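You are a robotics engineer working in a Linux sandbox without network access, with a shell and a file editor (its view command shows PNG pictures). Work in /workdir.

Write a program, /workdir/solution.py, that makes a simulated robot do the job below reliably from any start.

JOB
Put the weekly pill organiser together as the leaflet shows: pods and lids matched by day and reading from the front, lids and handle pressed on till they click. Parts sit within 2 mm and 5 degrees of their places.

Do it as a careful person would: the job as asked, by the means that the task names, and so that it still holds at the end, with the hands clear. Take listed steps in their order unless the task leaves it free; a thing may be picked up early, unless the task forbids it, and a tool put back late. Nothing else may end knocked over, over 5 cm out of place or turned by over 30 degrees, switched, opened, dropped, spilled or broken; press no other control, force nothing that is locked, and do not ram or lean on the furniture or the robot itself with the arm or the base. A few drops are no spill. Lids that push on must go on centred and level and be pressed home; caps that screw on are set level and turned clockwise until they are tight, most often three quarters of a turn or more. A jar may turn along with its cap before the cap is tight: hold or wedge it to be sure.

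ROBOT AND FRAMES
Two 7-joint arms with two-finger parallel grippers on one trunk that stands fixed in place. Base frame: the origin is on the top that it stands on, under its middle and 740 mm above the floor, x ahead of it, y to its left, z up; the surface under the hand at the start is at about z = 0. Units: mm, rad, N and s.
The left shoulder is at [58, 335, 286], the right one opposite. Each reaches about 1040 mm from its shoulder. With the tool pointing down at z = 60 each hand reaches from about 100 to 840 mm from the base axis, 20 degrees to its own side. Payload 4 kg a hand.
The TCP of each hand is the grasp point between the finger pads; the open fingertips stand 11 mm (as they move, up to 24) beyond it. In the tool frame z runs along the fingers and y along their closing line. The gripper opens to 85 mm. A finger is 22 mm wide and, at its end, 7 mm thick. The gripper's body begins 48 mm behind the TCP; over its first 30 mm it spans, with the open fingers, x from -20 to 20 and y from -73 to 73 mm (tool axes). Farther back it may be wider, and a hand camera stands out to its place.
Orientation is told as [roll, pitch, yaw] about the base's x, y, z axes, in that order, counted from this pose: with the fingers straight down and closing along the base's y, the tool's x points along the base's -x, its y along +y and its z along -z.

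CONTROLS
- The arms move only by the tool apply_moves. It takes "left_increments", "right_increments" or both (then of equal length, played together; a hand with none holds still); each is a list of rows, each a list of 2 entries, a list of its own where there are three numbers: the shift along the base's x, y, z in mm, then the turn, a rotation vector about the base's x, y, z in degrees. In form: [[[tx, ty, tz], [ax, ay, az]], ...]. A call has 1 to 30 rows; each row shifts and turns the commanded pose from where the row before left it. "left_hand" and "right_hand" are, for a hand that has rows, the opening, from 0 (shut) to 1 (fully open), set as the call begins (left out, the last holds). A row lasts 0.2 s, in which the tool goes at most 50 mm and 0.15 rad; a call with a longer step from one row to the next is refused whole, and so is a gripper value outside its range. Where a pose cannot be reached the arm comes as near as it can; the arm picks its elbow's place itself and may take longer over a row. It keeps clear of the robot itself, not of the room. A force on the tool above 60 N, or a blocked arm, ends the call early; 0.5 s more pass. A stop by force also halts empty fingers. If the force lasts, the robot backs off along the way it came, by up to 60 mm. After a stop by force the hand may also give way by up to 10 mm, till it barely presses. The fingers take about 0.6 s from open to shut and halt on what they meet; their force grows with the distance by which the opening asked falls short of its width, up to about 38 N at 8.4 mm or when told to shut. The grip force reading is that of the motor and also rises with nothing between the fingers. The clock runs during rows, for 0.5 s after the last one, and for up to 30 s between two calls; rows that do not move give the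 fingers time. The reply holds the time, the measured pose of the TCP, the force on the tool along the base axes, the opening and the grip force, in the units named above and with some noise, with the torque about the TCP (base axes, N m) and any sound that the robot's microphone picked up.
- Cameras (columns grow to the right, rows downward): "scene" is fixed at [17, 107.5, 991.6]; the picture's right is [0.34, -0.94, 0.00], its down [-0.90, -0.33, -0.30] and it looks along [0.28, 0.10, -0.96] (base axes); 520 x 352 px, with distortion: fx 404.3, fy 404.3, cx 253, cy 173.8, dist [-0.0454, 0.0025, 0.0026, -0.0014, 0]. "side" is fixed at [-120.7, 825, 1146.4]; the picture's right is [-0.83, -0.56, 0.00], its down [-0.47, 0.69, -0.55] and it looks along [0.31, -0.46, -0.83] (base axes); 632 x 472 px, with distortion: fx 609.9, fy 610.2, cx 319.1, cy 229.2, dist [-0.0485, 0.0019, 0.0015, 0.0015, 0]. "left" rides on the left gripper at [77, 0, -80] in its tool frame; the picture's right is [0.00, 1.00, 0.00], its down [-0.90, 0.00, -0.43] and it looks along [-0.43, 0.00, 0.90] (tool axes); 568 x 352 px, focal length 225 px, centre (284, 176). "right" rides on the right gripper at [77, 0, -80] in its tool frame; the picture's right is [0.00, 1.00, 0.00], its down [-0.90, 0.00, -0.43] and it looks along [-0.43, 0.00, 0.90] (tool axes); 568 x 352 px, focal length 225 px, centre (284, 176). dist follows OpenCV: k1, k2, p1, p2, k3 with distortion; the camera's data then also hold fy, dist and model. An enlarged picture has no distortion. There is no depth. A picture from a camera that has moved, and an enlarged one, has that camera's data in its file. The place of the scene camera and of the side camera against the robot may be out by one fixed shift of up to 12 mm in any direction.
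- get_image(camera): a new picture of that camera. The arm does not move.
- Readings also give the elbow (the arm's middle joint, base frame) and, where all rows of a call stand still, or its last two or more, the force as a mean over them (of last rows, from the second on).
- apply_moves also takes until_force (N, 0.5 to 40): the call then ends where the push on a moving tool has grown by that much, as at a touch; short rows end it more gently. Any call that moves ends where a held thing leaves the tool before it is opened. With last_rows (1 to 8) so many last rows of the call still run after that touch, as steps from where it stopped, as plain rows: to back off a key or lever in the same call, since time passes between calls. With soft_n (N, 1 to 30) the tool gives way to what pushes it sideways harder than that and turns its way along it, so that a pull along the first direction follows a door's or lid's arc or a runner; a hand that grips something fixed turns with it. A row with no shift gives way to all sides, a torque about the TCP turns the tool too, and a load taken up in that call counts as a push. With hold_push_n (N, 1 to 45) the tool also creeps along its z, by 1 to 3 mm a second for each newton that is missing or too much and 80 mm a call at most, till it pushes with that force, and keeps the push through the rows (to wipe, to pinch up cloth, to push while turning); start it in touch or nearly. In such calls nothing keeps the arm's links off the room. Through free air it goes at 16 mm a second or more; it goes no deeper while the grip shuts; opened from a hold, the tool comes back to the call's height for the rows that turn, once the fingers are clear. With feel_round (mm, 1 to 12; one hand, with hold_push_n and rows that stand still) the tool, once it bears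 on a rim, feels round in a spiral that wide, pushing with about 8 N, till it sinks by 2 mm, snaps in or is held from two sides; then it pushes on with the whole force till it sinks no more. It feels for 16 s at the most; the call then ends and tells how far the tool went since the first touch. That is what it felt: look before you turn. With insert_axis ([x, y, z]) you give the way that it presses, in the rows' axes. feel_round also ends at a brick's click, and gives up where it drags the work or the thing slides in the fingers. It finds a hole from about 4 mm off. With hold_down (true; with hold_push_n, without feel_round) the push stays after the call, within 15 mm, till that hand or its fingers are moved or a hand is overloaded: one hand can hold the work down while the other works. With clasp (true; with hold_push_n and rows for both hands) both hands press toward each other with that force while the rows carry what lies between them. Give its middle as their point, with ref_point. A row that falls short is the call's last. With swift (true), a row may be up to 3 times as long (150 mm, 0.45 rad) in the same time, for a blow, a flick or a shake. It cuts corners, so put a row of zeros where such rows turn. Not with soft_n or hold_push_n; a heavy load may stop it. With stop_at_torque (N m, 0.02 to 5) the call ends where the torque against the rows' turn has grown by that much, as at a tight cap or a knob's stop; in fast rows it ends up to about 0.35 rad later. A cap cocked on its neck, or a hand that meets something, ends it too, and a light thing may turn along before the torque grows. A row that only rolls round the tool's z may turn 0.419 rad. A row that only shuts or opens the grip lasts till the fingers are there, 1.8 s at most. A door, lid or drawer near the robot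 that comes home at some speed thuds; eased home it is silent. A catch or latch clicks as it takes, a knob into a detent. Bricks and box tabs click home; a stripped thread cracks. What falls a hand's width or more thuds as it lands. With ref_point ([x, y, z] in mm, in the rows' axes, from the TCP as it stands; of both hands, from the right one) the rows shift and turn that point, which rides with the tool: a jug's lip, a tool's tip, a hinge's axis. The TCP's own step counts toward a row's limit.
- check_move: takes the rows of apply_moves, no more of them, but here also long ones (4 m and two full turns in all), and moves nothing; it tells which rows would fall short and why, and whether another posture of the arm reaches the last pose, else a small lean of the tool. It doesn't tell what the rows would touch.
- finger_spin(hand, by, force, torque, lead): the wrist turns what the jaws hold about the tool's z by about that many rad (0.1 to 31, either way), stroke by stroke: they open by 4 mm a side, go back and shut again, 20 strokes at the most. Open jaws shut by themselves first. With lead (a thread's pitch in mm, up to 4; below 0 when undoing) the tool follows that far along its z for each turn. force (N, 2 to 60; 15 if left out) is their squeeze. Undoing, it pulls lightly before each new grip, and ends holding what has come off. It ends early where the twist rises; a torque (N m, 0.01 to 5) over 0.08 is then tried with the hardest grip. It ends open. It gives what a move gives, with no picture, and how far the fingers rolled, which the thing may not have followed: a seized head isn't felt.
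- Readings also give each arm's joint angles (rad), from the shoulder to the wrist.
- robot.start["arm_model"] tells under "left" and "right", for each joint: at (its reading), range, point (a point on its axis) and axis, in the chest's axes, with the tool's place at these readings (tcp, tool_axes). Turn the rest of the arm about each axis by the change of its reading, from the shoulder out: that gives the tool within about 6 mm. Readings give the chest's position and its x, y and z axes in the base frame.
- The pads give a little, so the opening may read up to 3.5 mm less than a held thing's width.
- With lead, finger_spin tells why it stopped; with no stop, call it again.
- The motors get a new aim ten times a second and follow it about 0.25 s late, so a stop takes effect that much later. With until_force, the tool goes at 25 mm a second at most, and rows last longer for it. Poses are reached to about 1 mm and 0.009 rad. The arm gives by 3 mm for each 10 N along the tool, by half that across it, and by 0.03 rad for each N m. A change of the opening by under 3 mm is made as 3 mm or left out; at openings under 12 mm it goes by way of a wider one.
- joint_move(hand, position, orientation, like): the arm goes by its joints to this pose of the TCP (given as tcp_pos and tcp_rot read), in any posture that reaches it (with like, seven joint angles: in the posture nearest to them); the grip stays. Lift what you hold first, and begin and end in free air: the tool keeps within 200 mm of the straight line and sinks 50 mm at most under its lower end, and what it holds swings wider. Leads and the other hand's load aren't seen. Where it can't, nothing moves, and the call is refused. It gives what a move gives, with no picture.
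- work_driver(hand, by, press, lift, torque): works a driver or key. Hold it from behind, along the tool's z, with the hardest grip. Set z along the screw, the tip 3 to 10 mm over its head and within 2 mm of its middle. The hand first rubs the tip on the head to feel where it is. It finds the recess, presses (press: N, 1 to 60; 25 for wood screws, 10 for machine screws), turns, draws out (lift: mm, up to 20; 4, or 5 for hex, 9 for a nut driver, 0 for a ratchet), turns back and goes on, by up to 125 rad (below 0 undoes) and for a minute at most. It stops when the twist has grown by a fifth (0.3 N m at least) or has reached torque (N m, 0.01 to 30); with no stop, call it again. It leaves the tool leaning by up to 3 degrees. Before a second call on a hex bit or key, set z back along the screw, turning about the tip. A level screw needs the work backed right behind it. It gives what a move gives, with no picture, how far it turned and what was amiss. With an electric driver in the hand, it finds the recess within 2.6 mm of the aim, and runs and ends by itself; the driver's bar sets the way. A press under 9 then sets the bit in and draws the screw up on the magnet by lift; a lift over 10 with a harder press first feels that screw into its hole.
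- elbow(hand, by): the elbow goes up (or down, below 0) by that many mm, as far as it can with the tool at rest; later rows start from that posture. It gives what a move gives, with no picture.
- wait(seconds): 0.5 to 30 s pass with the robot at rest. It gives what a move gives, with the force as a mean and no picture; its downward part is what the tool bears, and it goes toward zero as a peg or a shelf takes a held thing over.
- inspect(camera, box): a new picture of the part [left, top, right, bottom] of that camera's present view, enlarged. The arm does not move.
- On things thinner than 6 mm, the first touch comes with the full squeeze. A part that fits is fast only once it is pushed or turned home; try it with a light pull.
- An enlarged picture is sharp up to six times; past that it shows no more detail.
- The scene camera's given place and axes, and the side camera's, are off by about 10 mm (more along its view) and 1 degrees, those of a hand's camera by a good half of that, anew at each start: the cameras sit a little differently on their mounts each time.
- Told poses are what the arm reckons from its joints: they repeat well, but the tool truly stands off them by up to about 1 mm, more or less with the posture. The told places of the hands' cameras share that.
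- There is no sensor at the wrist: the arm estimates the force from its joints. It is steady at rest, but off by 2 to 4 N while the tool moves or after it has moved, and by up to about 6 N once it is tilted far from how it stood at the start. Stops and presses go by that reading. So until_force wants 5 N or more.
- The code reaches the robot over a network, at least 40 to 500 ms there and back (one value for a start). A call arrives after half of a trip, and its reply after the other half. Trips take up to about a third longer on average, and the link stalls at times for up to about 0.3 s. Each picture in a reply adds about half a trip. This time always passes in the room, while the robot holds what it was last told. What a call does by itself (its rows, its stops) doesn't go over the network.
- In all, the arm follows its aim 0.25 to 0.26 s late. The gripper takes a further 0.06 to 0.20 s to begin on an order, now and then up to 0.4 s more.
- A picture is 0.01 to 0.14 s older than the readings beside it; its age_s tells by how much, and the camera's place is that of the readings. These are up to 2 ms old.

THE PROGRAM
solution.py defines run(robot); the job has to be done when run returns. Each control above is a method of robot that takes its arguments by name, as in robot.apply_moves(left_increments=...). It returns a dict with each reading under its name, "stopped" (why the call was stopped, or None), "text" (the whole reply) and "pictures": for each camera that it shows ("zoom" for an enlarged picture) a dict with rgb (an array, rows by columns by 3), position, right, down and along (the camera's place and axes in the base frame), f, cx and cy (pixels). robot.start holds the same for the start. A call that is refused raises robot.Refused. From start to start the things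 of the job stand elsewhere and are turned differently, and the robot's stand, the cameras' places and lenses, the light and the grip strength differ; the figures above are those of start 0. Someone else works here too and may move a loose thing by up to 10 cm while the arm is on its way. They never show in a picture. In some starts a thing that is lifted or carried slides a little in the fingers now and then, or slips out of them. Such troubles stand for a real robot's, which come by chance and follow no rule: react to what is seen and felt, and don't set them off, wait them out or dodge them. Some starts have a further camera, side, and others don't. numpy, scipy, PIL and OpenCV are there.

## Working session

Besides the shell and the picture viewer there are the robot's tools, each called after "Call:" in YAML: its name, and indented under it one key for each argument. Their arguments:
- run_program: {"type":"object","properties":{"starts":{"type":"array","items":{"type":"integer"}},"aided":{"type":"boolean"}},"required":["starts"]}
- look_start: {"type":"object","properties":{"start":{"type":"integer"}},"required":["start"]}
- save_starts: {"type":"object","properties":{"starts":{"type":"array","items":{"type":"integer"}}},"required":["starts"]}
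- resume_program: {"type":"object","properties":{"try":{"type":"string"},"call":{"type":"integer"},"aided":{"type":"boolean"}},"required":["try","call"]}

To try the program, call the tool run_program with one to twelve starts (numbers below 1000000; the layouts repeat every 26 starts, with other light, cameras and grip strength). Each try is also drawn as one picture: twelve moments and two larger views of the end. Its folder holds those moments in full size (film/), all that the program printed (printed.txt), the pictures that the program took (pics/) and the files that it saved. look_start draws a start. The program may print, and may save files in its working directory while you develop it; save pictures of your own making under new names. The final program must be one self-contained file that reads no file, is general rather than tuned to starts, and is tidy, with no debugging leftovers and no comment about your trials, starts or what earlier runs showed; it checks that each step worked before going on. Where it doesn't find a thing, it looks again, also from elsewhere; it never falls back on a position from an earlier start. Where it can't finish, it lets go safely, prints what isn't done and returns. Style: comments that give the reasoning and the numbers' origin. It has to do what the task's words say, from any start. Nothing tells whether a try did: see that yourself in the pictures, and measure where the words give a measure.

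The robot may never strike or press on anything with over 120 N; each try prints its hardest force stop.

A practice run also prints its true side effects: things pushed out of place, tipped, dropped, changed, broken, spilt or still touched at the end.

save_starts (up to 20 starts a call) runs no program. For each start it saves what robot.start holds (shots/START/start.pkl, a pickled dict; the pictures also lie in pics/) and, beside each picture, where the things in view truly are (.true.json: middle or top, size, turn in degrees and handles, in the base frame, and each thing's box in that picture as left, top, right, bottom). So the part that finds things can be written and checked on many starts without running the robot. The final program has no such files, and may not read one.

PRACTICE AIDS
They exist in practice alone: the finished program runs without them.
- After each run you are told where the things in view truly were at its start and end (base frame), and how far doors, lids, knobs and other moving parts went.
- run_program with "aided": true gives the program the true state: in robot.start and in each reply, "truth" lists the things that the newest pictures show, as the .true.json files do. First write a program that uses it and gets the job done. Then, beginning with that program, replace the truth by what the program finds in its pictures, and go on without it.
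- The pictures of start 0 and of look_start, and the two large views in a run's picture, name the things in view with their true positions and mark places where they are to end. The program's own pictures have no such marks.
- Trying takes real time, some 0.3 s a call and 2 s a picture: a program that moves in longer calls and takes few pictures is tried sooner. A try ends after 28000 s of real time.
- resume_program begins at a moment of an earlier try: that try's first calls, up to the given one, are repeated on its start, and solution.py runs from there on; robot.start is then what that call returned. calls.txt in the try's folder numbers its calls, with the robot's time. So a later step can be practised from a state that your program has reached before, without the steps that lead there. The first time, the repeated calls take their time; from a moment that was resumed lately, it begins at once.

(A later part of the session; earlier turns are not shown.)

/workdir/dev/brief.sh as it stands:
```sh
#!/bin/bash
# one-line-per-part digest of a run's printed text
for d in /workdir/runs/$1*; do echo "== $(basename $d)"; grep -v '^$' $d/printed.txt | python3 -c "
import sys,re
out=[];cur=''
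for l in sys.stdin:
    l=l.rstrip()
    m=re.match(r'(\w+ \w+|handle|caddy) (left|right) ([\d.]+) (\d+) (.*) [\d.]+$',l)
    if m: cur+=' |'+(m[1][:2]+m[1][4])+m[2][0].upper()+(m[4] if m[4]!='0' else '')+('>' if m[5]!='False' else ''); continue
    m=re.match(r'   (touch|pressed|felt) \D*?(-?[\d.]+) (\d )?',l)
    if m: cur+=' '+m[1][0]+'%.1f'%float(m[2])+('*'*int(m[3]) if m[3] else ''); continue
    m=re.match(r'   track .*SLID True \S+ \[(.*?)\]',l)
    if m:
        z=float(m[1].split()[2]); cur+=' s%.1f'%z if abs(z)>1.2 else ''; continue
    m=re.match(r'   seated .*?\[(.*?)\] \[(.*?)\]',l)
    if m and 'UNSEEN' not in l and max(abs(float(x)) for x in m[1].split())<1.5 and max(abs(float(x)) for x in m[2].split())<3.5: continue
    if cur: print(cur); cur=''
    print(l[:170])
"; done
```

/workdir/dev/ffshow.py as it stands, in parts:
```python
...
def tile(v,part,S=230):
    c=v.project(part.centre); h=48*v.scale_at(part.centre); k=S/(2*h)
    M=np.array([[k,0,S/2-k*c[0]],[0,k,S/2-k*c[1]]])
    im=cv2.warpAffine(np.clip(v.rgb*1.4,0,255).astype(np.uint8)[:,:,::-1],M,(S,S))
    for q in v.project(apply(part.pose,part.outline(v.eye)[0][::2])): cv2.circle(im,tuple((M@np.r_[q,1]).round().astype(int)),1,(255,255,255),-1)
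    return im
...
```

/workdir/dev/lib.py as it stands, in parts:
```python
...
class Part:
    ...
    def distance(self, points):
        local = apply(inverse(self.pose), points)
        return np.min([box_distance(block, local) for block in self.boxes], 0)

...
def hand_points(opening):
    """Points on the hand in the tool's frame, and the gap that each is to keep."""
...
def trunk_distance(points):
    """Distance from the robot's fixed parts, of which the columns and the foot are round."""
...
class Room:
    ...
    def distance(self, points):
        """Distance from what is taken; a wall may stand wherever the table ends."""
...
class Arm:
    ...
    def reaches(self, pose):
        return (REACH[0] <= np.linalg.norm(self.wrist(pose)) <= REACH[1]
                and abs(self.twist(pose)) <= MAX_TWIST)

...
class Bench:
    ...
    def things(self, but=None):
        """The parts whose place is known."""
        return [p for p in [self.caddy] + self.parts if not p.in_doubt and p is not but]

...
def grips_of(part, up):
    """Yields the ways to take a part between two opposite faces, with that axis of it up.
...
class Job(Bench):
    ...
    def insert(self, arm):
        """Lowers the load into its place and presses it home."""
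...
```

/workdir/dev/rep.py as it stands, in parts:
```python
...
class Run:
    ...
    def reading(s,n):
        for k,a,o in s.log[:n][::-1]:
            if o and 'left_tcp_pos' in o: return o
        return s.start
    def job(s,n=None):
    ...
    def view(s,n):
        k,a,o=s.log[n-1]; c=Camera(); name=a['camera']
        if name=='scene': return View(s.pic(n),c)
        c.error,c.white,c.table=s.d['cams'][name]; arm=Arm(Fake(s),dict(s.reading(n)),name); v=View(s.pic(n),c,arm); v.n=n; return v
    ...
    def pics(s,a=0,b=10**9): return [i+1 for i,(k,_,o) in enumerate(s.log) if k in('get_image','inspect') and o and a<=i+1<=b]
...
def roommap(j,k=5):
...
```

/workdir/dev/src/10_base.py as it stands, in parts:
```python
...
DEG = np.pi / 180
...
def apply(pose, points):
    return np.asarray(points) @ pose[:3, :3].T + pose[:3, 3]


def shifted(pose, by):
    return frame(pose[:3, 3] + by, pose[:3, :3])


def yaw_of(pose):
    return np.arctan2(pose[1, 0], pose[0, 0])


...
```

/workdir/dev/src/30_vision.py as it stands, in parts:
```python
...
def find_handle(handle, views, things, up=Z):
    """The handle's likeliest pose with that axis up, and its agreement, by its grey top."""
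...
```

Call:
run_program:
  starts: [7,9,11,12,15,21]
  aided: true

```text
start 7: the program ran to its end; ended at 1445 s after 976 calls; force stops 0; side effects: none; picture: runs/014_start7/film.png
truly, at the start (base frame, mm): pill caddy middle [265.0, 19.0, 9.0], turned 49.0 degrees; red day pod middle [171.0, 232.0, 14.0], turned -96.0 degrees; orange day pod middle [488.0, 269.0, 14.0], turned 150.0 degrees; yellow day pod middle [243.0, 200.0, 14.0], turned -71.0 degrees; green day pod middle [301.0, 270.0, 14.0], turned -107.0 degrees; blue day pod middle [323.0, 340.0, 14.0], turned -88.0 degrees; purple day pod middle [318.0, 203.0, 14.0], turned -97.0 degrees; pink day pod middle [382.0, 260.0, 14.0], turned -5.0 degrees; red pod lid middle [315.0, -305.0, 7.0], turned -127.0 degrees; orange pod lid middle [392.0, -225.0, 7.0], turned -92.0 degrees; yellow pod lid middle [139.0, -184.0, 7.0], turned -117.0 degrees; green pod lid middle [302.0, -169.0, 7.0], turned -32.0 degrees; blue pod lid middle [495.0, -270.0, 7.0], turned -66.0 degrees; purple pod lid middle [414.0, -280.0, 7.0], turned -72.0 degrees; pink pod lid middle [146.0, -250.0, 7.0], turned -74.0 degrees; caddy handle middle [439.0, -20.0, 32.0], turned -98.0 degrees
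truly, at the end (base frame, mm): pill caddy middle [265.0, 19.0, 9.0], turned 49.0 degrees; red day pod middle [190.0, -60.0, 19.0], turned 50.0 degrees; orange day pod middle [213.0, -32.0, 19.0], turned 49.0 degrees; yellow day pod middle [237.0, -5.0, 19.0], turned 49.0 degrees; green day pod middle [260.0, 22.0, 19.0], turned 49.0 degrees; blue day pod middle [284.0, 50.0, 19.0], turned 49.0 degrees; purple day pod middle [231.0, 252.0, 16.0], turned -120.0 degrees; pink day pod middle [382.0, 260.0, 14.0], turned -5.0 degrees; red pod lid middle [315.0, -305.0, 7.0], turned -127.0 degrees; orange pod lid middle [392.0, -225.0, 7.0], turned -92.0 degrees; yellow pod lid middle [139.0, -184.0, 7.0], turned -117.0 degrees; green pod lid middle [302.0, -169.0, 7.0], turned -32.0 degrees; blue pod lid middle [495.0, -270.0, 7.0], turned -66.0 degrees; purple pod lid middle [414.0, -280.0, 7.0], turned -72.0 degrees; pink pod lid middle [146.0, -250.0, 7.0], turned -74.0 degrees; caddy handle middle [439.0, -20.0, 32.0], turned -98.0 degrees

start 9: the program ran to its end; ended at 1540 s after 1125 calls; force stops 0; side effects: none; picture: runs/014_start9/film.png
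truly, at the start (base frame, mm): pill caddy middle [206.0, 10.0, 9.0], turned 137.0 degrees; red day pod middle [251.0, 304.0, 14.0], turned -66.0 degrees; orange day pod middle [370.0, 331.0, 14.0], turned -105.0 degrees; yellow day pod middle [198.0, 224.0, 14.0], turned 46.0 degrees; green day pod middle [328.0, 274.0, 14.0], turned -99.0 degrees; blue day pod middle [513.0, 248.0, 14.0], turned -79.0 degrees; purple day pod middle [293.0, 216.0, 14.0], turned -96.0 degrees; pink day pod middle [416.0, 247.0, 14.0], turned -98.0 degrees; red pod lid middle [319.0, -286.0, 7.0], turned -129.0 degrees; orange pod lid middle [399.0, -194.0, 7.0], turned -91.0 degrees; yellow pod lid middle [200.0, -222.0, 7.0], turned -90.0 degrees; green pod lid middle [296.0, -183.0, 7.0], turned -78.0 degrees; blue pod lid middle [479.0, -283.0, 7.0], turned -97.0 degrees; purple pod lid middle [487.0, -204.0, 7.0], turned -168.0 degrees; pink pod lid middle [198.0, -311.0, 7.0], turned -86.0 degrees; caddy handle middle [416.0, 26.0, 32.0], turned -85.0 degrees
truly, at the end (base frame, mm): pill caddy middle [211.0, 11.0, 9.0], turned 136.0 degrees; red day pod middle [285.0, -68.0, 19.0], turned 136.0 degrees; orange day pod middle [259.0, -43.0, 19.0], turned 136.0 degrees; yellow day pod middle [233.0, -19.0, 19.0], turned 136.0 degrees; green day pod middle [207.0, 7.0, 19.0], turned 136.0 degrees; blue day pod middle [181.0, 32.0, 19.0], turned 136.0 degrees; purple day pod middle [155.0, 56.0, 19.0], turned 136.0 degrees; pink day pod middle [129.0, 81.0, 19.0], turned 136.0 degrees; red pod lid middle [285.0, -68.0, 35.0], turned 136.0 degrees; orange pod lid middle [259.0, -43.0, 35.0], turned 136.0 degrees; yellow pod lid middle [233.0, -19.0, 35.0], turned 136.0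 degrees; green pod lid middle [207.0, 7.0, 35.0], turned 136.0 degrees; blue pod lid middle [181.0, 32.0, 35.0], turned 136.0 degrees; purple pod lid middle [155.0, 56.0, 35.0], turned 136.0 degrees; pink pod lid middle [129.0, 81.0, 35.0], turned 136.0 degrees; caddy handle middle [200.0, 12.0, 49.0], turned -48.0 degrees

start 11: the program ran to its end; ended at 1274 s after 890 calls; force stops 0; side effects: none; picture: runs/014_start11/film.png
truly, at the start (base frame, mm): pill caddy middle [236.0, 46.0, 9.0], turned 158.0 degrees; red day pod middle [175.0, 358.0, 14.0], turned -99.0 degrees; orange day pod middle [483.0, 368.0, 14.0], turned -100.0 degrees; yellow day pod middle [172.0, 295.0, 14.0], turned -70.0 degrees; green day pod middle [312.0, 418.0, 14.0], turned -69.0 degrees; blue day pod middle [413.0, 370.0, 14.0], turned -98.0 degrees; purple day pod middle [292.0, 229.0, 14.0], turned -100.0 degrees; pink day pod middle [300.0, 296.0, 14.0], turned -101.0 degrees; red pod lid middle [323.0, -225.0, 7.0], turned -92.0 degrees; orange pod lid middle [411.0, -107.0, 7.0], turned -84.0 degrees; yellow pod lid middle [224.0, -96.0, 7.0], turned 180.0 degrees; green pod lid middle [330.0, -136.0, 7.0], turned -107.0 degrees; blue pod lid middle [427.0, -237.0, 7.0], turned -104.0 degrees; purple pod lid middle [433.0, -175.0, 7.0], turned -99.0 degrees; pink pod lid middle [126.0, -97.0, 7.0], turned -98.0 degrees; caddy handle middle [458.0, 77.0, 32.0], turned -79.0 degrees
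truly, at the end (base frame, mm): pill caddy middle [237.0, 47.0, 9.0], turned 158.0 degrees; red day pod middle [335.0, 1.0, 19.0], turned 158.0 degrees; orange day pod middle [302.0, 15.0, 19.0], turned 158.0 degrees; yellow day pod middle [268.0, 28.0, 19.0], turned 158.0 degrees; green day pod middle [234.0, 42.0, 19.0], turned 158.0 degrees; blue day pod middle [201.0, 55.0, 19.0], turned 158.0 degrees; purple day pod middle [168.0, 68.0, 19.0], turned 158.0 degrees; pink day pod middle [134.0, 81.0, 19.0], turned 158.0 degrees; red pod lid middle [335.0, 1.0, 35.0], turned 158.0 degrees; orange pod lid middle [302.0, 15.0, 35.0], turned 158.0 degrees; yellow pod lid middle [268.0, 28.0, 35.0], turned 158.0 degrees; green pod lid middle [234.0, 42.0, 35.0], turned 158.0 degrees; blue pod lid middle [201.0, 55.0, 35.0], turned 158.0 degrees; purple pod lid middle [168.0, 68.0, 35.0], turned 158.0 degrees; pink pod lid middle [134.0, 81.0, 35.0], turned 158.0 degrees; caddy handle middle [151.0, -57.0, 32.0], turned -50.0 degrees

start 12: the program ran to its end; ended at 1668 s after 1064 calls; force stops 0; side effects: none; picture: runs/014_start12/film.png
truly, at the start (base frame, mm): pill caddy middle [193.0, 97.0, 9.0], turned 1.0 degrees; red day pod middle [229.0, 321.0, 14.0], turned -92.0 degrees; orange day pod middle [484.0, 234.0, 14.0], turned -80.0 degrees; yellow day pod middle [257.0, 232.0, 14.0], turned -96.0 degrees; green day pod middle [333.0, 338.0, 14.0], turned -88.0 degrees; blue day pod middle [417.0, 367.0, 14.0], turned -72.0 degrees; purple day pod middle [344.0, 190.0, 14.0], turned -40.0 degrees; pink day pod middle [408.0, 292.0, 14.0], turned -178.0 degrees; red pod lid middle [353.0, -214.0, 7.0], turned 177.0 degrees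; orange pod lid middle [330.0, -96.0, 7.0], turned -69.0 degrees; yellow pod lid middle [235.0, -178.0, 7.0], turned -111.0 degrees; green pod lid middle [319.0, -154.0, 7.0], turned -92.0 degrees; blue pod lid middle [471.0, -141.0, 7.0], turned -105.0 degrees; purple pod lid middle [333.0, -307.0, 7.0], turned 105.0 degrees; pink pod lid middle [166.0, -275.0, 7.0], turned 102.0 degrees; caddy handle middle [412.0, 71.0, 32.0], turned -85.0 degrees
truly, at the end (base frame, mm): pill caddy middle [195.0, 98.0, 9.0], turned 1.0 degrees; red day pod middle [87.0, 102.0, 19.0], turned 1.0 degrees; orange day pod middle [123.0, 103.0, 19.0], turned 1.0 degrees; yellow day pod middle [159.0, 103.0, 19.0], turned 1.0 degrees; green day pod middle [195.0, 104.0, 19.0], turned 0.0 degrees; blue day pod middle [231.0, 104.0, 19.0], turned 1.0 degrees; purple day pod middle [267.0, 104.0, 19.0], turned 1.0 degrees; pink day pod middle [303.0, 105.0, 19.0], turned 1.0 degrees; red pod lid middle [87.0, 102.0, 35.0], turned 1.0 degrees; orange pod lid middle [123.0, 103.0, 35.0], turned 1.0 degrees; yellow pod lid middle [159.0, 103.0, 35.0], turned 1.0 degrees; green pod lid middle [242.0, -112.0, 16.0], turned -150.0 degrees; blue pod lid middle [471.0, -141.0, 7.0], turned -105.0 degrees; purple pod lid middle [333.0, -307.0, 7.0], turned 105.0 degrees; pink pod lid middle [166.0, -275.0, 7.0], turned 102.0 degrees; caddy handle middle [412.0, 71.0, 32.0], turned -85.0 degrees

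start 15: the program ran to its end; ended at 2121 s after 1339 calls; force stops 0; side effects: none; picture: runs/014_start15/film.png
truly, at the start (base frame, mm): pill caddy middle [175.0, -300.0, 9.0], turned 83.0 degrees; red day pod middle [212.0, -31.0, 14.0], turned -55.0 degrees; orange day pod middle [537.0, -40.0, 14.0], turned -111.0 degrees; yellow day pod middle [221.0, -93.0, 14.0], turned -92.0 degrees; green day pod middle [331.0, -24.0, 14.0], turned -66.0 degrees; blue day pod middle [454.0, -7.0, 14.0], turned -100.0 degrees; purple day pod middle [396.0, -207.0, 14.0], turned 0.0 degrees; pink day pod middle [353.0, -124.0, 14.0], turned -70.0 degrees; red pod lid middle [322.0, -624.0, 7.0], turned -129.0 degrees; orange pod lid middle [432.0, -423.0, 7.0], turned -64.0 degrees; yellow pod lid middle [168.0, -500.0, 7.0], turned -115.0 degrees; green pod lid middle [286.0, -444.0, 7.0], turned -83.0 degrees; blue pod lid middle [400.0, -510.0, 7.0], turned -51.0 degrees; purple pod lid middle [494.0, -578.0, 7.0], turned -88.0 degrees; pink pod lid middle [234.0, -603.0, 7.0], turned -85.0 degrees; caddy handle middle [343.0, -323.0, 32.0], turned -88.0 degrees
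truly, at the end (base frame, mm): pill caddy middle [221.0, -300.0, 9.0], turned 83.0 degrees; red day pod middle [203.0, -407.0, 19.0], turned 83.0 degrees; orange day pod middle [208.0, -371.0, 19.0], turned 83.0 degrees; yellow day pod middle [211.0, -336.0, 19.0], turned 83.0 degrees; green day pod middle [216.0, -300.0, 19.0], turned 84.0 degrees; blue day pod middle [220.0, -264.0, 19.0], turned 84.0 degrees; purple day pod middle [224.0, -228.0, 19.0], turned 84.0 degrees; pink day pod middle [228.0, -192.0, 19.0], turned 83.0 degrees; red pod lid middle [203.0, -407.0, 35.0], turned 83.0 degrees; orange pod lid middle [208.0, -371.0, 35.0], turned 83.0 degrees; yellow pod lid middle [211.0, -336.0, 35.0], turned 83.0 degrees; green pod lid middle [216.0, -300.0, 35.0], turned 84.0 degrees; blue pod lid middle [220.0, -264.0, 35.0], turned 84.0 degrees; purple pod lid middle [224.0, -228.0, 35.0], turned 84.0 degrees; pink pod lid middle [228.0, -192.0, 35.0], turned 83.0 degrees; caddy handle middle [215.0, -300.0, 37.0], turned 83.0 degrees

start 21: the program ran to its end; ended at 669 s after 526 calls; force stops 0; side effects: none; picture: runs/014_start21/film.png
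truly, at the start (base frame, mm): pill caddy middle [305.0, 111.0, 9.0], turned 79.0 degrees; red day pod middle [168.0, 322.0, 14.0], turned -98.0 degrees; orange day pod middle [483.0, 381.0, 14.0], turned 93.0 degrees; yellow day pod middle [193.0, 255.0, 14.0], turned -72.0 degrees; green day pod middle [337.0, 398.0, 14.0], turned -106.0 degrees; blue day pod middle [486.0, 287.0, 14.0], turned -3.0 degrees; purple day pod middle [316.0, 316.0, 14.0], turned -68.0 degrees; pink day pod middle [425.0, 296.0, 14.0], turned -97.0 degrees; red pod lid middle [323.0, -212.0, 7.0], turned -161.0 degrees; orange pod lid middle [423.0, -103.0, 7.0], turned -18.0 degrees; yellow pod lid middle [193.0, -40.0, 7.0], turned -125.0 degrees; green pod lid middle [315.0, -106.0, 7.0], turned -105.0 degrees; blue pod lid middle [429.0, -229.0, 7.0], turned -94.0 degrees; purple pod lid middle [400.0, -166.0, 7.0], turned -90.0 degrees; pink pod lid middle [169.0, -155.0, 7.0], turned -119.0 degrees; caddy handle middle [460.0, 98.0, 32.0], turned -98.0 degrees
truly, at the end (base frame, mm): pill caddy middle [301.0, 124.0, 9.0], turned 79.0 degrees; red day pod middle [274.0, 20.0, 19.0], turned 79.0 degrees; orange day pod middle [281.0, 55.0, 19.0], turned 79.0 degrees; yellow day pod middle [288.0, 90.0, 19.0], turned 79.0 degrees; green day pod middle [295.0, 125.0, 19.0], turned 79.0 degrees; blue day pod middle [486.0, 287.0, 14.0], turned -3.0 degrees; purple day pod middle [316.0, 316.0, 14.0], turned -68.0 degrees; pink day pod middle [421.0, 164.0, 14.0], turned -90.0 degrees; red pod lid middle [323.0, -212.0, 7.0], turned -161.0 degrees; orange pod lid middle [430.0, -114.0, 7.0], turned -17.0 degrees; yellow pod lid middle [193.0, -40.0, 7.0], turned -125.0 degrees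; green pod lid middle [315.0, -106.0, 7.0], turned -105.0 degrees; blue pod lid middle [429.0, -229.0, 7.0], turned -94.0 degrees; purple pod lid middle [400.0, -166.0, 7.0], turned -90.0 degrees; pink pod lid middle [169.0, -155.0, 7.0], turned -119.0 degrees; caddy handle middle [392.0, 14.0, 25.0], turned -75.0 degrees
```

```bash
cd /workdir; dev/brief.sh 014
```

```text
== 014_start11
survey 81 146.8 missing []
 |MOpR> s-1.5 |MOpR t-0.6 |TUpL> |TUpL t0.5 |WEpR12
  ! 212 stopped in row 11 (right hand): the held thing left the tool; the commanded pose is now the measured one
WED pod: the WED pod slipped out of the fingers
   fallen 234 WED pod 1.05 [236. 164.  14.] up [-0. -0.  1.] [([236.0, 163.0, 14.0], 0)]
 |WEpR t0.4 |THpL
THU pod: DROPPED for practice
   fallen 301 THU pod 0.9 [231.  30.  35.] up [ 0.58 -0.81  0.  ] [([232.0, 30.0, 35.0], 90)]
 |THpL500> |THpR>
THU pod: the THU pod's print can't be read
   fallen 392 THU pod 0.96 [360. 135.  14.] up [ 0. -0. -1.] []
 |THpL100> |THpL100> |THpL t0.2 |FRpL
FRI pod: DROPPED for practice
   fallen 513 FRI pod 1.06 [139.  21.  23.] up [-0.01 -0.4   0.92] [([140.0, 21.0, 22.0], 23)]
 |FRpL12> s-3.3 |FRpL12 t0.2 |SApR s-2.3 t-0.0 |SUpR t-0.2 |MOlR s-1.2 t0.8 p-0.7* |TUlR t1.1 p-0.6* |WElR t4.9 p4.7 f0.0* |THlR t0.9 p-0.7* |FRlR
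FRI lid: DROPPED for practice
   fallen 765 FRI lid 0.97 [183.  73.  39.] up [ 0.01 -0.    1.  ] [([183.0, 72.0, 40.0], 0)]
 |FRlR> s-1.4 |FRlR s-1.7 t-0.7 p-2.3* |SAlR t0.8 p-0.9* |SUlR12 s-1.5 t1.3 p-0.8* |halR
handle: DROPPED for practice
handle: no grip on the handle is free
handle: no grip on the handle is free
handle: no grip on the handle is free
handle: no grip on the handle is free
Stopped: no grip on the handle is free. Not in place: handle
END {'check_move': 250, 'apply_moves': 444, 'get_image': 89, 'elbow': 17, 'joint_move': 20, 'inspect': 70} cpu 147
== 014_start12
survey 80 150.6 missing []
 |MOpR24
MON pod: DROPPED for practice
   fallen 118 MON pod 0.94 [127.  96.  30.] up [ 0.92 -0.39  0.07] [([129.0, 95.0, 30.0], 94)]
 |MOpR512> |MOpL>
MON pod: the MON pod's print can't be read
   fallen 196 MON pod 0.96 [167. -46.  14.] up [-0.  0. -1.] []
 |MOpL> |MOpL> |MOpL> |MOpL24 t0.2 |TUpR12>
TUE pod: DROPPED for practice
   fallen 346 TUE pod 1.07 [248.   1.  14.] up [ 0. -0.  1.] [([249.0, 1.0, 14.0], 0)]
 |TUpR t0.3 |WEpR t-0.1 |THpL
THU pod: DROPPED for practice
   fallen 440 THU pod 1.05 [239. 106.  30.] up [-0.4  -0.28  0.87] [([239.0, 106.0, 30.0], 29)]
 |THpL12> |THpR t1.0 |FRpL t10.2 p-0.1 |SApL
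SAT pod: DROPPED for practice
   fallen 569 SAT pod 1.01 [275. 111.  31.] up [-0.  0.  1.] [([274.0, 111.0, 31.0], 0)]
 |SApL> |SApL t0.4 |SUpL t0.5 |MOlL24 t1.1 p-1.3*
   fallen 696 FRI lid 1.02 [ 471. -141.    7.] up [ 0. -0.  1.] [([471.0, -141.0, 7.0], 0)]
 |TUlR
TUE lid: DROPPED for practice
   fallen 737 TUE lid 1.03 [179. 115.  40.] up [-0.01 -0.    1.  ] [([180.0, 115.0, 40.0], 0)]
 |TUlR> |TUlR s1.6 t6.2 p5.9 f2.1* |WElL s-1.4 t1.2 p-0.5* |THlL
THU lid: DROPPED for practice
   fallen 850 THU lid 0.75 [212. 108.  40.] up [-0.02 -0.01 -1.  ] [([212.0, 107.0, 40.0], 180)]
 |THlL> |THlL500>
THU lid: the fingers shut to 13 mm on the THU lid
   fallen 933 THU lid 0.9 [ 246. -110.   16.] up [ 1.  0. -0.] [([246.0, -110.0, 16.0], 90)]
 |THlL500>
THU lid: the fingers shut to 13 mm on the THU lid
   fallen 983 THU lid 0.89 [ 245. -110.   16.] up [ 1. -0.  0.] [([245.0, -111.0, 16.0], 90)]
 |THlL500>
THU lid: the fingers shut to 13 mm on the THU lid
   fallen 1032 THU lid 0.9 [ 244. -111.   16.] up [ 1. -0.  0.] [([244.0, -111.0, 16.0], 90)]
 |THlL500>
THU lid: the fingers shut to 13 mm on the THU lid
Stopped: the fingers shut to 13 mm on the THU lid. Not in place: THU lid, FRI lid, SAT lid, SUN lid, handle
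END {'check_move': 346, 'apply_moves': 491, 'elbow': 19, 'get_image': 101, 'joint_move': 18, 'inspect': 89} cpu 249
== 014_start15
survey 81 147.3 missing []
 |MOpR35 t0.3 |TUpR12> s-1.3 |TUpR45
TUE pod: DROPPED for practice
   fallen 171 TUE pod 0.95 [ 236. -402.   16.] up [-1.  0. -0.] [([236.0, -401.0, 16.0], 90)]
 |TUpR512> s1.7 |TUpR> s-1.2 |TUpR45 t0.4 |cayL6> |WEpL
WED pod: DROPPED for practice
   fallen 300 WED pod 1.06 [ 205. -365.   47.] up [ 0.01 -0.    1.  ] [([206.0, -365.0, 47.0], 0)]
 |WEpL12> |WEpL t10.3 p-0.2 |THpL t-0.4 |FRpL t0.2 |SApL t10.7 p10.5 f0.3 |SUpL
SUN pod: DROPPED for practice
   fallen 487 SUN pod 0.44 [ 221. -255.   46.] up [ 0.25 -0.01  0.97] [([221.0, -255.0, 47.0], 40)]
   fallen 502 SUN pod 1.02 [ 221. -255.   47.] up [ 0.56 -0.33  0.76] [([221.0, -255.0, 47.0], 40)]
 |SUpR24> |SUpL t-0.3 |MOlR35
MON lid: DROPPED for practice
   fallen 599 MON lid 0.89 [ 331. -337.    7.] up [0. 0. 1.] [([330.0, -335.0, 7.0], 0)]
 |halR>
MON lid: DROPPED for practice
 |halL100>
   track 694 handle SLID False 0.38 [-0.  0.  0.] [-0. -0.  0.]
 |MOlR> s-1.8 |MOlL12 s-1.4 t0.5 p-1.5* |TUlR>
TUE lid: DROPPED for practice
   fallen 811 TUE lid 1.06 [ 397. -251.    6.] up [-0.  0.  1.] [([397.0, -250.0, 7.0], 0)]
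 |TUlL12 t0.4 p-1.4* |WElR12> s-1.4 |WElL t0.3 p-1.5* |THlR>
THU lid: DROPPED for practice
   fallen 949 THU lid 1.03 [ 350. -284.    6.] up [0. 0. 1.] [([350.0, -282.0, 7.0], 0)]
 |THlL s-1.2 t0.5 p-0.8* |FRlR24 t1.0 p-0.9* |SAlR24
SAT lid: DROPPED for practice
   fallen 1046 SAT lid 0.8 [ 304. -293.    6.] up [ 0. -0. -1.] [([304.0, -292.0, 7.0], 180)]
 |SAlR> |SAlR> s-1.8 |SAlL t0.5 p-0.8* |SUlR12
SUN lid: DROPPED for practice
   fallen 1174 SUN lid 0.8 [ 237. -127.    2.] up [ 0. -0.  1.] [([237.0, -127.0, 7.0], 180)]
 |SUlL45>
SUN lid: the SUN lid's print can't be read
   fallen 1226 SUN lid 0.76 [241. -75.   7.] up [ 0. -0. -1.] []
 |SUlL>
  ! 1251 left hand out of reach, approached as far as the arm can: row 6 (row 6: joint 1 at its end (1 is at the shoulder); short by 19.0 mm and 0.035 rad)
 |SUlR> s-1.9 |SUlL t-0.1 p-1.4* |halL s-4.6 t-3.0 p-8.1*
The organiser is together.
END {'check_move': 408, 'apply_moves': 659, 'get_image': 119, 'joint_move': 29, 'elbow': 24, 'inspect': 100} cpu 249
== 014_start21
survey 79 142.7 missing []
 |MOpR12>
MON pod: DROPPED for practice
   fallen 120 MON pod 1.06 [255.  11.  31.] up [-0.  0.  1.] [([256.0, 11.0, 31.0], 0)]
 |MOpR> |MOpR t-0.1 |TUpL
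TUE pod: DROPPED for practice
   fallen 212 TUE pod 1.03 [284.   4.  47.] up [0.01 0.   1.  ] [([283.0, 4.0, 47.0], 0)]
 |TUpL> |TUpL t0.3 |WEpR t0.1 |THpL t0.7 |SUpL> |halL>
FRI pod: DROPPED for practice
 |cayL12>
FRI pod: no grip on the FRI pod is free
FRI pod: no grip on the FRI pod is free
FRI pod: no grip on the FRI pod is free
FRI pod: no grip on the FRI pod is free
Stopped: no grip on the FRI pod is free. Not in place: FRI pod, SAT pod, SUN pod, MON lid, TUE lid, WED lid, THU lid, FRI lid, SAT lid, SUN lid, handle
END {'check_move': 207, 'apply_moves': 215, 'joint_move': 20, 'get_image': 51, 'elbow': 7, 'inspect': 26} cpu 69
== 014_start7
survey 80 142.9 missing []
 |MOpR t-0.9 |TUpL
TUE pod: the TUE pod is no longer where it was
   fallen 145 TUE pod 1.08 [489. 181.  14.] up [0. 0. 1.] [([487.0, 181.0, 14.0], 0)]
 |TUpR t0.1 |WEpR t0.3 |THpL t0.1 |FRpL t0.1 |SApL
SAT pod: DROPPED for practice
   fallen 301 SAT pod 0.97 [346. 226.  14.] up [-0. -0. -1.] [([344.0, 226.0, 14.0], 180)]
 |SApR500> |SApR> |SApR500> |SApR500> |SApR500> |SApR500> |SApR500> |SApR500> |SApR500> |SApR500> |SApR500> |SApR500> |SApR500> |SApR500> |SApR500> |SApR500> |SApR500> |SApR500> |SApR500>
Stopped: the SAT pod gets no nearer to its place. Not in place: SAT pod, SUN pod, MON lid, TUE lid, WED lid, THU lid, FRI lid, SAT lid, SUN lid, handle
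END {'check_move': 376, 'apply_moves': 405, 'get_image': 64, 'elbow': 45, 'joint_move': 41, 'inspect': 45} cpu 247
== 014_start9
survey 81 151.7 missing []
 |MOpR s-1.8 t-0.6 |TUpL t0.2 |WEpR t0.5 |THpR
THU pod: DROPPED for practice
   fallen 208 THU pod 0.94 [180.  23.  29.] up [ 0.3  -0.29  0.91] [([181.0, 21.0, 29.0], 25)]
 |THpR12> |THpR12 t-0.3 |FRpL
FRI pod: DROPPED for practice
   fallen 306 FRI pod 1.01 [182.  48.  31.] up [-0.02  0.    1.  ] [([182.0, 47.0, 31.0], 0)]
 |FRpL12> |FRpL t0.0 |SApL t0.4 |SUpR24 s-1.5 t-1.3 |MOlR t2.1 p-1.4* |TUlR
TUE lid: DROPPED for practice
   fallen 487 TUE lid 0.96 [228. -19.  39.] up [-0.02  0.01  1.  ] [([229.0, -20.0, 40.0], 0)]
 |TUlR> |TUlR t3.4 p3.1 f-0.2* |WElL t3.0 p1.0 f1.1 p-0.6* |THlR t0.8 p-0.9* |FRlR
  ! 614 stopped in row 29 (right hand): the held thing left the tool; the commanded pose is now the measured one
FRI lid: the FRI lid slipped out of the fingers
   fallen 636 FRI lid 0.82 [249. -42.  47.] up [0. 0. 1.] [([250.0, -44.0, 48.0], 0)]
 |FRlR> |FRlR t0.9 p-0.7* |SAlL s-1.2 t1.1 p-0.3* |SUlL35 t1.8 p0.1* |halL
handle: DROPPED for practice
 |halR
   track 816 handle  False 0.51 [0. 0. 0.] [0. 0. 0.]
handle: the handle is no longer where it was
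handle: no grip on the handle is free
handle: no grip on the handle is free
handle: no grip on the handle is free
handle: no grip on the handle is free
Stopped: no grip on the handle is free. Not in place: handle
END {'check_move': 408, 'apply_moves': 481, 'get_image': 105, 'joint_move': 51, 'elbow': 18, 'inspect': 62} cpu 204
```

```bash
cd /workdir/dev; cat > /tmp/q3.py <<'EOF'
import sys; sys.path.insert(0,'/workdir/dev')
from rep import *
def why(j,part,place,ups=None):
  for g in grips_of(part,part.up):
    tool=place@g.tool
    pts,m=hand_points(round(g.width+10)); cl=np.concatenate([apply(shifted(tool,Z*h),pts) for h in (0,15,40)]); m=np.tile(m,3)
    if any(a.reaches(tool) for a in j.arms): print(g.width,g.cost,g.tool[:3,1].round(),tool[:3,0],[int(a.reaches(tool)) for a in j.arms],'room',(j.room.distance(cl)-m).min().round(1),'trunk',(trunk_distance(cl)-3-m).min().round(1),min(((t.distance(cl)-m).min().round(1),t.name) for t in j.things(part)))
if __name__=='__main__':
  ims=[]
  for nm in ('012_start21','014_start21'):
    r=Run(nm); j=r.job(); j.engage=lambda a:None; part=j.parts[4]; j.active=j.arms[0]; print(nm,part.centre)
    why(j,part,part.pose); ims.append(roommap(j))
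  cv2.imwrite('a.png',np.vstack(ims))
EOF
python3 /tmp/q3.py | sed 's/np.float64//g; s/np\.//g'; cp /tmp/q3.py why.py
```

```text
012_start21 [485.98 287.42  14.  ]
32.0 0.0 [1. 0. 0.] [0.05 1.   0.  ] [1, 0] room -21.0 trunk 304.8 ((-0.6), 'SUN pod')
32.0 12.0 [1. 0. 0.] [0.04 0.98 0.21] [1, 1] room -21.7 trunk 305.2 ((-0.5), 'SUN pod')
32.0 12.0 [1. 0. 0.] [ 0.04  0.98 -0.21] [1, 0] room -12.9 trunk 304.8 ((-0.6), 'SUN pod')
32.0 24.0 [1. 0. 0.] [0.04 0.91 0.41] [1, 1] room -22.5 trunk 306.1 ((0.4), 'SUN pod')
32.0 24.0 [1. 0. 0.] [ 0.04  0.91 -0.41] [1, 0] room -4.2 trunk 304.8 ((-0.5), 'SUN pod')
32.0 35.0 [1. 0. 0.] [0.04 0.82 0.57] [1, 1] room -22.6 trunk 307.2 ((-0.2), 'handle')
32.0 35.0 [1. 0. 0.] [ 0.04  0.82 -0.57] [1, 0] room -0.9 trunk 304.8 ((-0.5), 'SUN pod')
32.0 45.0 [1. 0. 0.] [0.03 0.71 0.71] [1, 1] room -24.0 trunk 308.5 ((-8.5), 'handle')
32.0 45.0 [1. 0. 0.] [ 0.03  0.71 -0.71] [1, 0] room 2.1 trunk 304.8 ((-0.6), 'SUN pod')
50.0 24.0 [0. 1. 0.] [-0.91  0.04 -0.41] [1, 1] room 29.5 trunk 205.8 ((-2.8), 'handle')
50.0 35.0 [0. 1. 0.] [-0.82  0.04 -0.57] [0, 1] room 30.1 trunk 159.0 ((-2.1), 'handle')
50.0 45.0 [0. 1. 0.] [-0.71  0.03 -0.71] [0, 1] room 31.0 trunk 123.3 ((-2.4), 'handle')
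32.0 0.0 [-1.  0.  0.] [-0.05 -1.    0.  ] [1, 0] room -21.0 trunk 304.8 ((-0.6), 'SUN pod')
32.0 12.0 [-1.  0.  0.] [-0.04 -0.98  0.21] [1, 0] room -12.9 trunk 304.8 ((-0.6), 'SUN pod')
32.0 12.0 [-1.  0.  0.] [-0.04 -0.98 -0.21] [1, 1] room -21.7 trunk 305.2 ((-0.5), 'SUN pod')
32.0 24.0 [-1.  0.  0.] [-0.04 -0.91  0.41] [1, 0] room -4.2 trunk 304.8 ((-0.5), 'SUN pod')
32.0 24.0 [-1.  0.  0.] [-0.04 -0.91 -0.41] [1, 1] room -22.5 trunk 306.1 ((-3.4), 'handle')
32.0 35.0 [-1.  0.  0.] [-0.04 -0.82  0.57] [1, 0] room -0.9 trunk 304.8 ((-0.5), 'SUN pod')
32.0 35.0 [-1.  0.  0.] [-0.04 -0.82 -0.57] [1, 1] room -22.6 trunk 307.2 ((-8.4), 'handle')
32.0 45.0 [-1.  0.  0.] [-0.03 -0.71  0.71] [1, 0] room 2.1 trunk 304.8 ((-0.6), 'SUN pod')
32.0 45.0 [-1.  0.  0.] [-0.03 -0.71 -0.71] [1, 1] room -24.0 trunk 308.5 ((-8.5), 'handle')
50.0 0.0 [ 0. -1.  0.] [ 1.   -0.05  0.  ] [1, 0] room -41.6 trunk 328.2 ((-0.9), 'handle')
50.0 12.0 [ 0. -1.  0.] [ 0.98 -0.04  0.21] [1, 0] room -18.2 trunk 264.5 ((-1.9), 'handle')
50.0 12.0 [ 0. -1.  0.] [ 0.98 -0.04 -0.21] [1, 0] room -61.4 trunk 346.6 ((-4.4), 'handle')
50.0 24.0 [ 0. -1.  0.] [ 0.91 -0.04  0.41] [0, 1] room 16.8 trunk 205.8 ((-2.8), 'handle')
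50.0 24.0 [ 0. -1.  0.] [ 0.91 -0.04 -0.41] [1, 0] room -78.1 trunk 363.8 ((-3.3), 'handle')
50.0 35.0 [ 0. -1.  0.] [ 0.82 -0.04  0.57] [0, 1] room 30.1 trunk 159.0 ((-2.1), 'handle')
50.0 35.0 [ 0. -1.  0.] [ 0.82 -0.04 -0.57] [1, 0] room -93.3 trunk 362.9 ((-2.0), 'handle')
50.0 45.0 [ 0. -1.  0.] [ 0.71 -0.03  0.71] [0, 1] room 31.0 trunk 123.3 ((-2.4), 'handle')
50.0 45.0 [ 0. -1.  0.] [ 0.71 -0.03 -0.71] [1, 0] room -93.9 trunk 362.6 ((1.1), 'handle')
014_start21 [486.14 287.75  14.  ]
32.0 0.0 [1. 0. 0.] [0.04 1.   0.  ] [1, 0] room -22.6 trunk 304.9 ((-0.3), 'SUN pod')
32.0 12.0 [1. 0. 0.] [0.04 0.98 0.21] [1, 1] room -22.7 trunk 305.3 ((-0.2), 'SUN pod')
32.0 12.0 [1. 0. 0.] [ 0.04  0.98 -0.21] [1, 0] room -14.9 trunk 304.9 ((-0.3), 'SUN pod')
32.0 24.0 [1. 0. 0.] [0.04 0.91 0.41] [1, 1] room -22.7 trunk 306.2 ((0.6), 'SUN pod')
32.0 24.0 [1. 0. 0.] [ 0.04  0.91 -0.41] [1, 0] room -8.5 trunk 304.9 ((-0.2), 'SUN pod')
32.0 35.0 [1. 0. 0.] [0.03 0.82 0.57] [1, 1] room -22.9 trunk 307.4 ((-0.2), 'handle')
32.0 35.0 [1. 0. 0.] [ 0.03  0.82 -0.57] [1, 0] room -0.3 trunk 304.9 ((-0.3), 'SUN pod')
32.0 45.0 [1. 0. 0.] [0.03 0.71 0.71] [1, 1] room -24.3 trunk 308.7 ((-8.5), 'handle')
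32.0 45.0 [1. 0. 0.] [ 0.03  0.71 -0.71] [1, 0] room -4.5 trunk 304.9 ((-0.3), 'SUN pod')
50.0 24.0 [0. 1. 0.] [-0.91  0.04 -0.41] [1, 1] room 27.6 trunk 205.9 ((-2.8), 'handle')
50.0 35.0 [0. 1. 0.] [-0.82  0.03 -0.57] [0, 1] room 28.3 trunk 159.2 ((-2.1), 'handle')
50.0 45.0 [0. 1. 0.] [-0.71  0.03 -0.71] [0, 1] room 29.2 trunk 123.5 ((-2.4), 'handle')
32.0 0.0 [-1.  0.  0.] [-0.04 -1.    0.  ] [1, 0] room -22.6 trunk 304.9 ((-0.3), 'SUN pod')
32.0 12.0 [-1.  0.  0.] [-0.04 -0.98  0.21] [1, 0] room -14.9 trunk 304.9 ((-0.3), 'SUN pod')
32.0 12.0 [-1.  0.  0.] [-0.04 -0.98 -0.21] [1, 1] room -22.7 trunk 305.3 ((-0.2), 'SUN pod')
32.0 24.0 [-1.  0.  0.] [-0.04 -0.91  0.41] [1, 0] room -8.5 trunk 304.9 ((-0.2), 'SUN pod')
32.0 24.0 [-1.  0.  0.] [-0.04 -0.91 -0.41] [1, 1] room -22.7 trunk 306.2 ((-3.4), 'handle')
32.0 35.0 [-1.  0.  0.] [-0.03 -0.82  0.57] [1, 0] room -0.3 trunk 304.9 ((-0.3), 'SUN pod')
32.0 35.0 [-1.  0.  0.] [-0.03 -0.82 -0.57] [1, 1] room -22.9 trunk 307.4 ((-8.4), 'handle')
32.0 45.0 [-1.  0.  0.] [-0.03 -0.71  0.71] [1, 0] room -4.5 trunk 304.9 ((-0.3), 'SUN pod')
32.0 45.0 [-1.  0.  0.] [-0.03 -0.71 -0.71] [1, 1] room -24.3 trunk 308.7 ((-8.5), 'handle')
50.0 0.0 [ 0. -1.  0.] [ 1.   -0.04  0.  ] [1, 0] room -41.5 trunk 328.3 ((-1.4), 'handle')
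50.0 12.0 [ 0. -1.  0.] [ 0.98 -0.04  0.21] [1, 0] room -18.1 trunk 264.6 ((-1.9), 'handle')
50.0 12.0 [ 0. -1.  0.] [ 0.98 -0.04 -0.21] [1, 0] room -62.0 trunk 346.7 ((-4.4), 'handle')
50.0 24.0 [ 0. -1.  0.] [ 0.91 -0.04  0.41] [0, 1] room 13.4 trunk 205.9 ((-2.8), 'handle')
50.0 24.0 [ 0. -1.  0.] [ 0.91 -0.04 -0.41] [1, 0] room -79.7 trunk 363.9 ((-3.3), 'handle')
50.0 35.0 [ 0. -1.  0.] [ 0.82 -0.03  0.57] [0, 1] room 28.3 trunk 159.2 ((-2.1), 'handle')
50.0 35.0 [ 0. -1.  0.] [ 0.82 -0.03 -0.57] [1, 0] room -92.5 trunk 363.0 ((-2.0), 'handle')
50.0 45.0 [ 0. -1.  0.] [ 0.71 -0.03  0.71] [0, 1] room 29.2 trunk 123.5 ((-2.4), 'handle')
50.0 45.0 [ 0. -1.  0.] [ 0.71 -0.03 -0.71] [1, 0] room -93.0 trunk 362.7 ((1.1), 'handle')
```

View /workdir/dev/a.png

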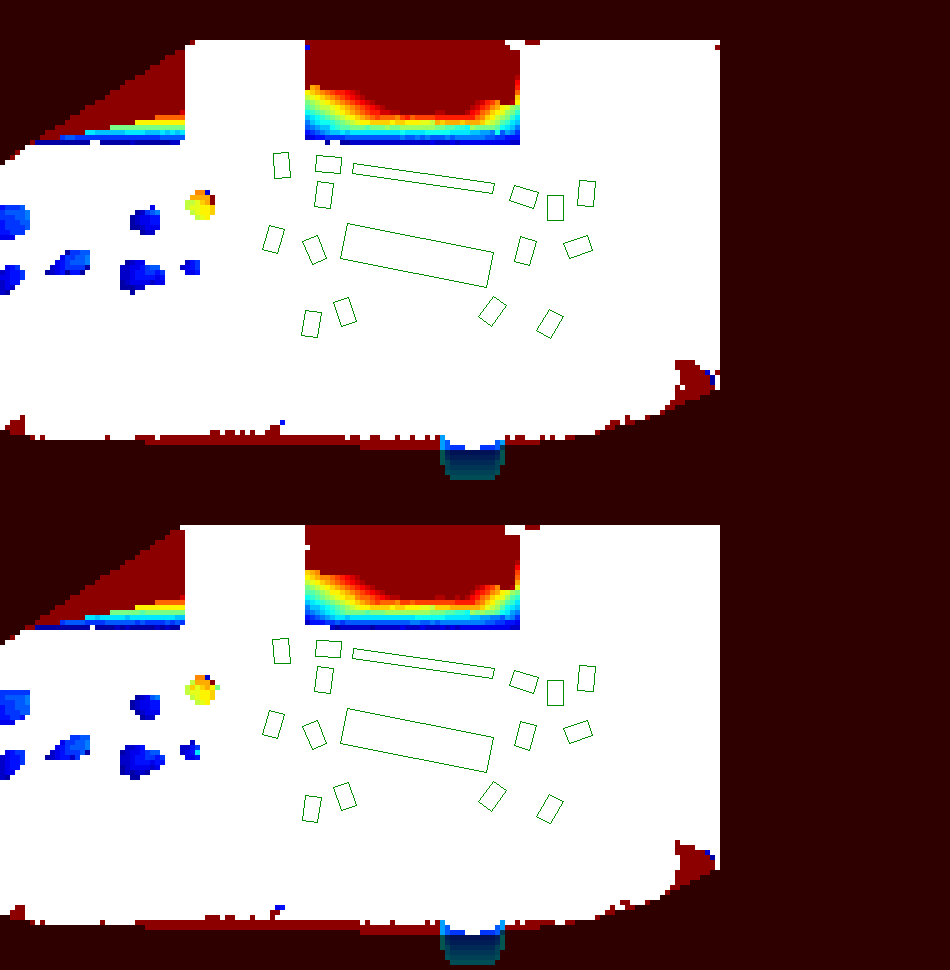

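```bash
cd /workdir/dev; cat > /tmp/q3.py <<'EOF'
import sys; sys.path.insert(0,'/workdir/dev')
from why import *
ims=[]
for nm in ('014_start11','014_start9','014_start21','014_start15'):
    r=Run(nm)
    n=[i+1 for i,(k,a,o) in enumerate(r.log) if k=='apply_moves' and any(abs(a.get(h+'_hand',0)-70/85)<1e-4 for h in('left','right')) and min(r.reading(i)[h+'_width'] for h in ('left','right'))<22][0]
    N=r.pics(n)[:4]; print(nm,n,r.pics(n)[:12])
    V=[r.view(k) for k in N[:3]]; j=r.job(n); h=j.parts[-1]
    for up in (Z,Y):
        a,T=find_handle(h,V,j.things(h),up)[0]; print(round(a,2),apply(T,h.middle),yaw_of(T)/DEG,T[2,:3])
    print([ (t['centre'],t['yaw'],t['tilt']) for t in r.log[N[1]-1][2]['truth'] if t['name']=='caddy handle'])
    ims.append(np.hstack([v.picture['rgb'][:,:,::-1] for v in V]))
cv2.imwrite('a.png',np.vstack(ims))
EOF
python3 /tmp/q3.py | sed 's/np.float64//g; s/np\.//g'
```

```text
014_start11 880 [881, 884, 887]
0.31 [154.81 -21.01  32.  ] 130.2323361409576 [0. 0. 1.]
0.77 [132.2  -68.59   6.48] 129.96639694413253 [ 0.01  1.   -0.08]
[([151.0, -57.0, 32.0], -50.0, 180)]
014_start9 755 [756, 759, 762, 765, 768, 771, 774, 777, 780, 783, 786, 789]
0.44 [180.46  32.68  32.  ] 132.15821807784582 [0. 0. 1.]
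0.2 [191.65  55.64  10.83] -47.39601900562381 [-0.02  1.    0.01]
[([200.0, 12.0, 49.0], -48.0, 0)]
014_start21 491 [492, 495, 498, 505]
0.4 [352.37  62.43  32.  ] 105.51795218524627 [0. 0. 1.]
0.82 [394.03  10.7   23.05] -74.0342526670846 [-0.02  1.    0.08]
[([394.0, 8.0, 25.0], -74.0, 90)]
014_start15 641 [642, 645, 649, 683, 686, 694, 700, 704, 707, 725, 732, 745]
0.24 [ 318.19 -240.58   32.  ] 108.22989049398493 [0. 0. 1.]
0.85 [ 327.17 -226.82   13.45] -73.84876772593665 [ 0.02  1.   -0.03]
[([328.0, -226.0, 18.0], -73.0, 90)]
```

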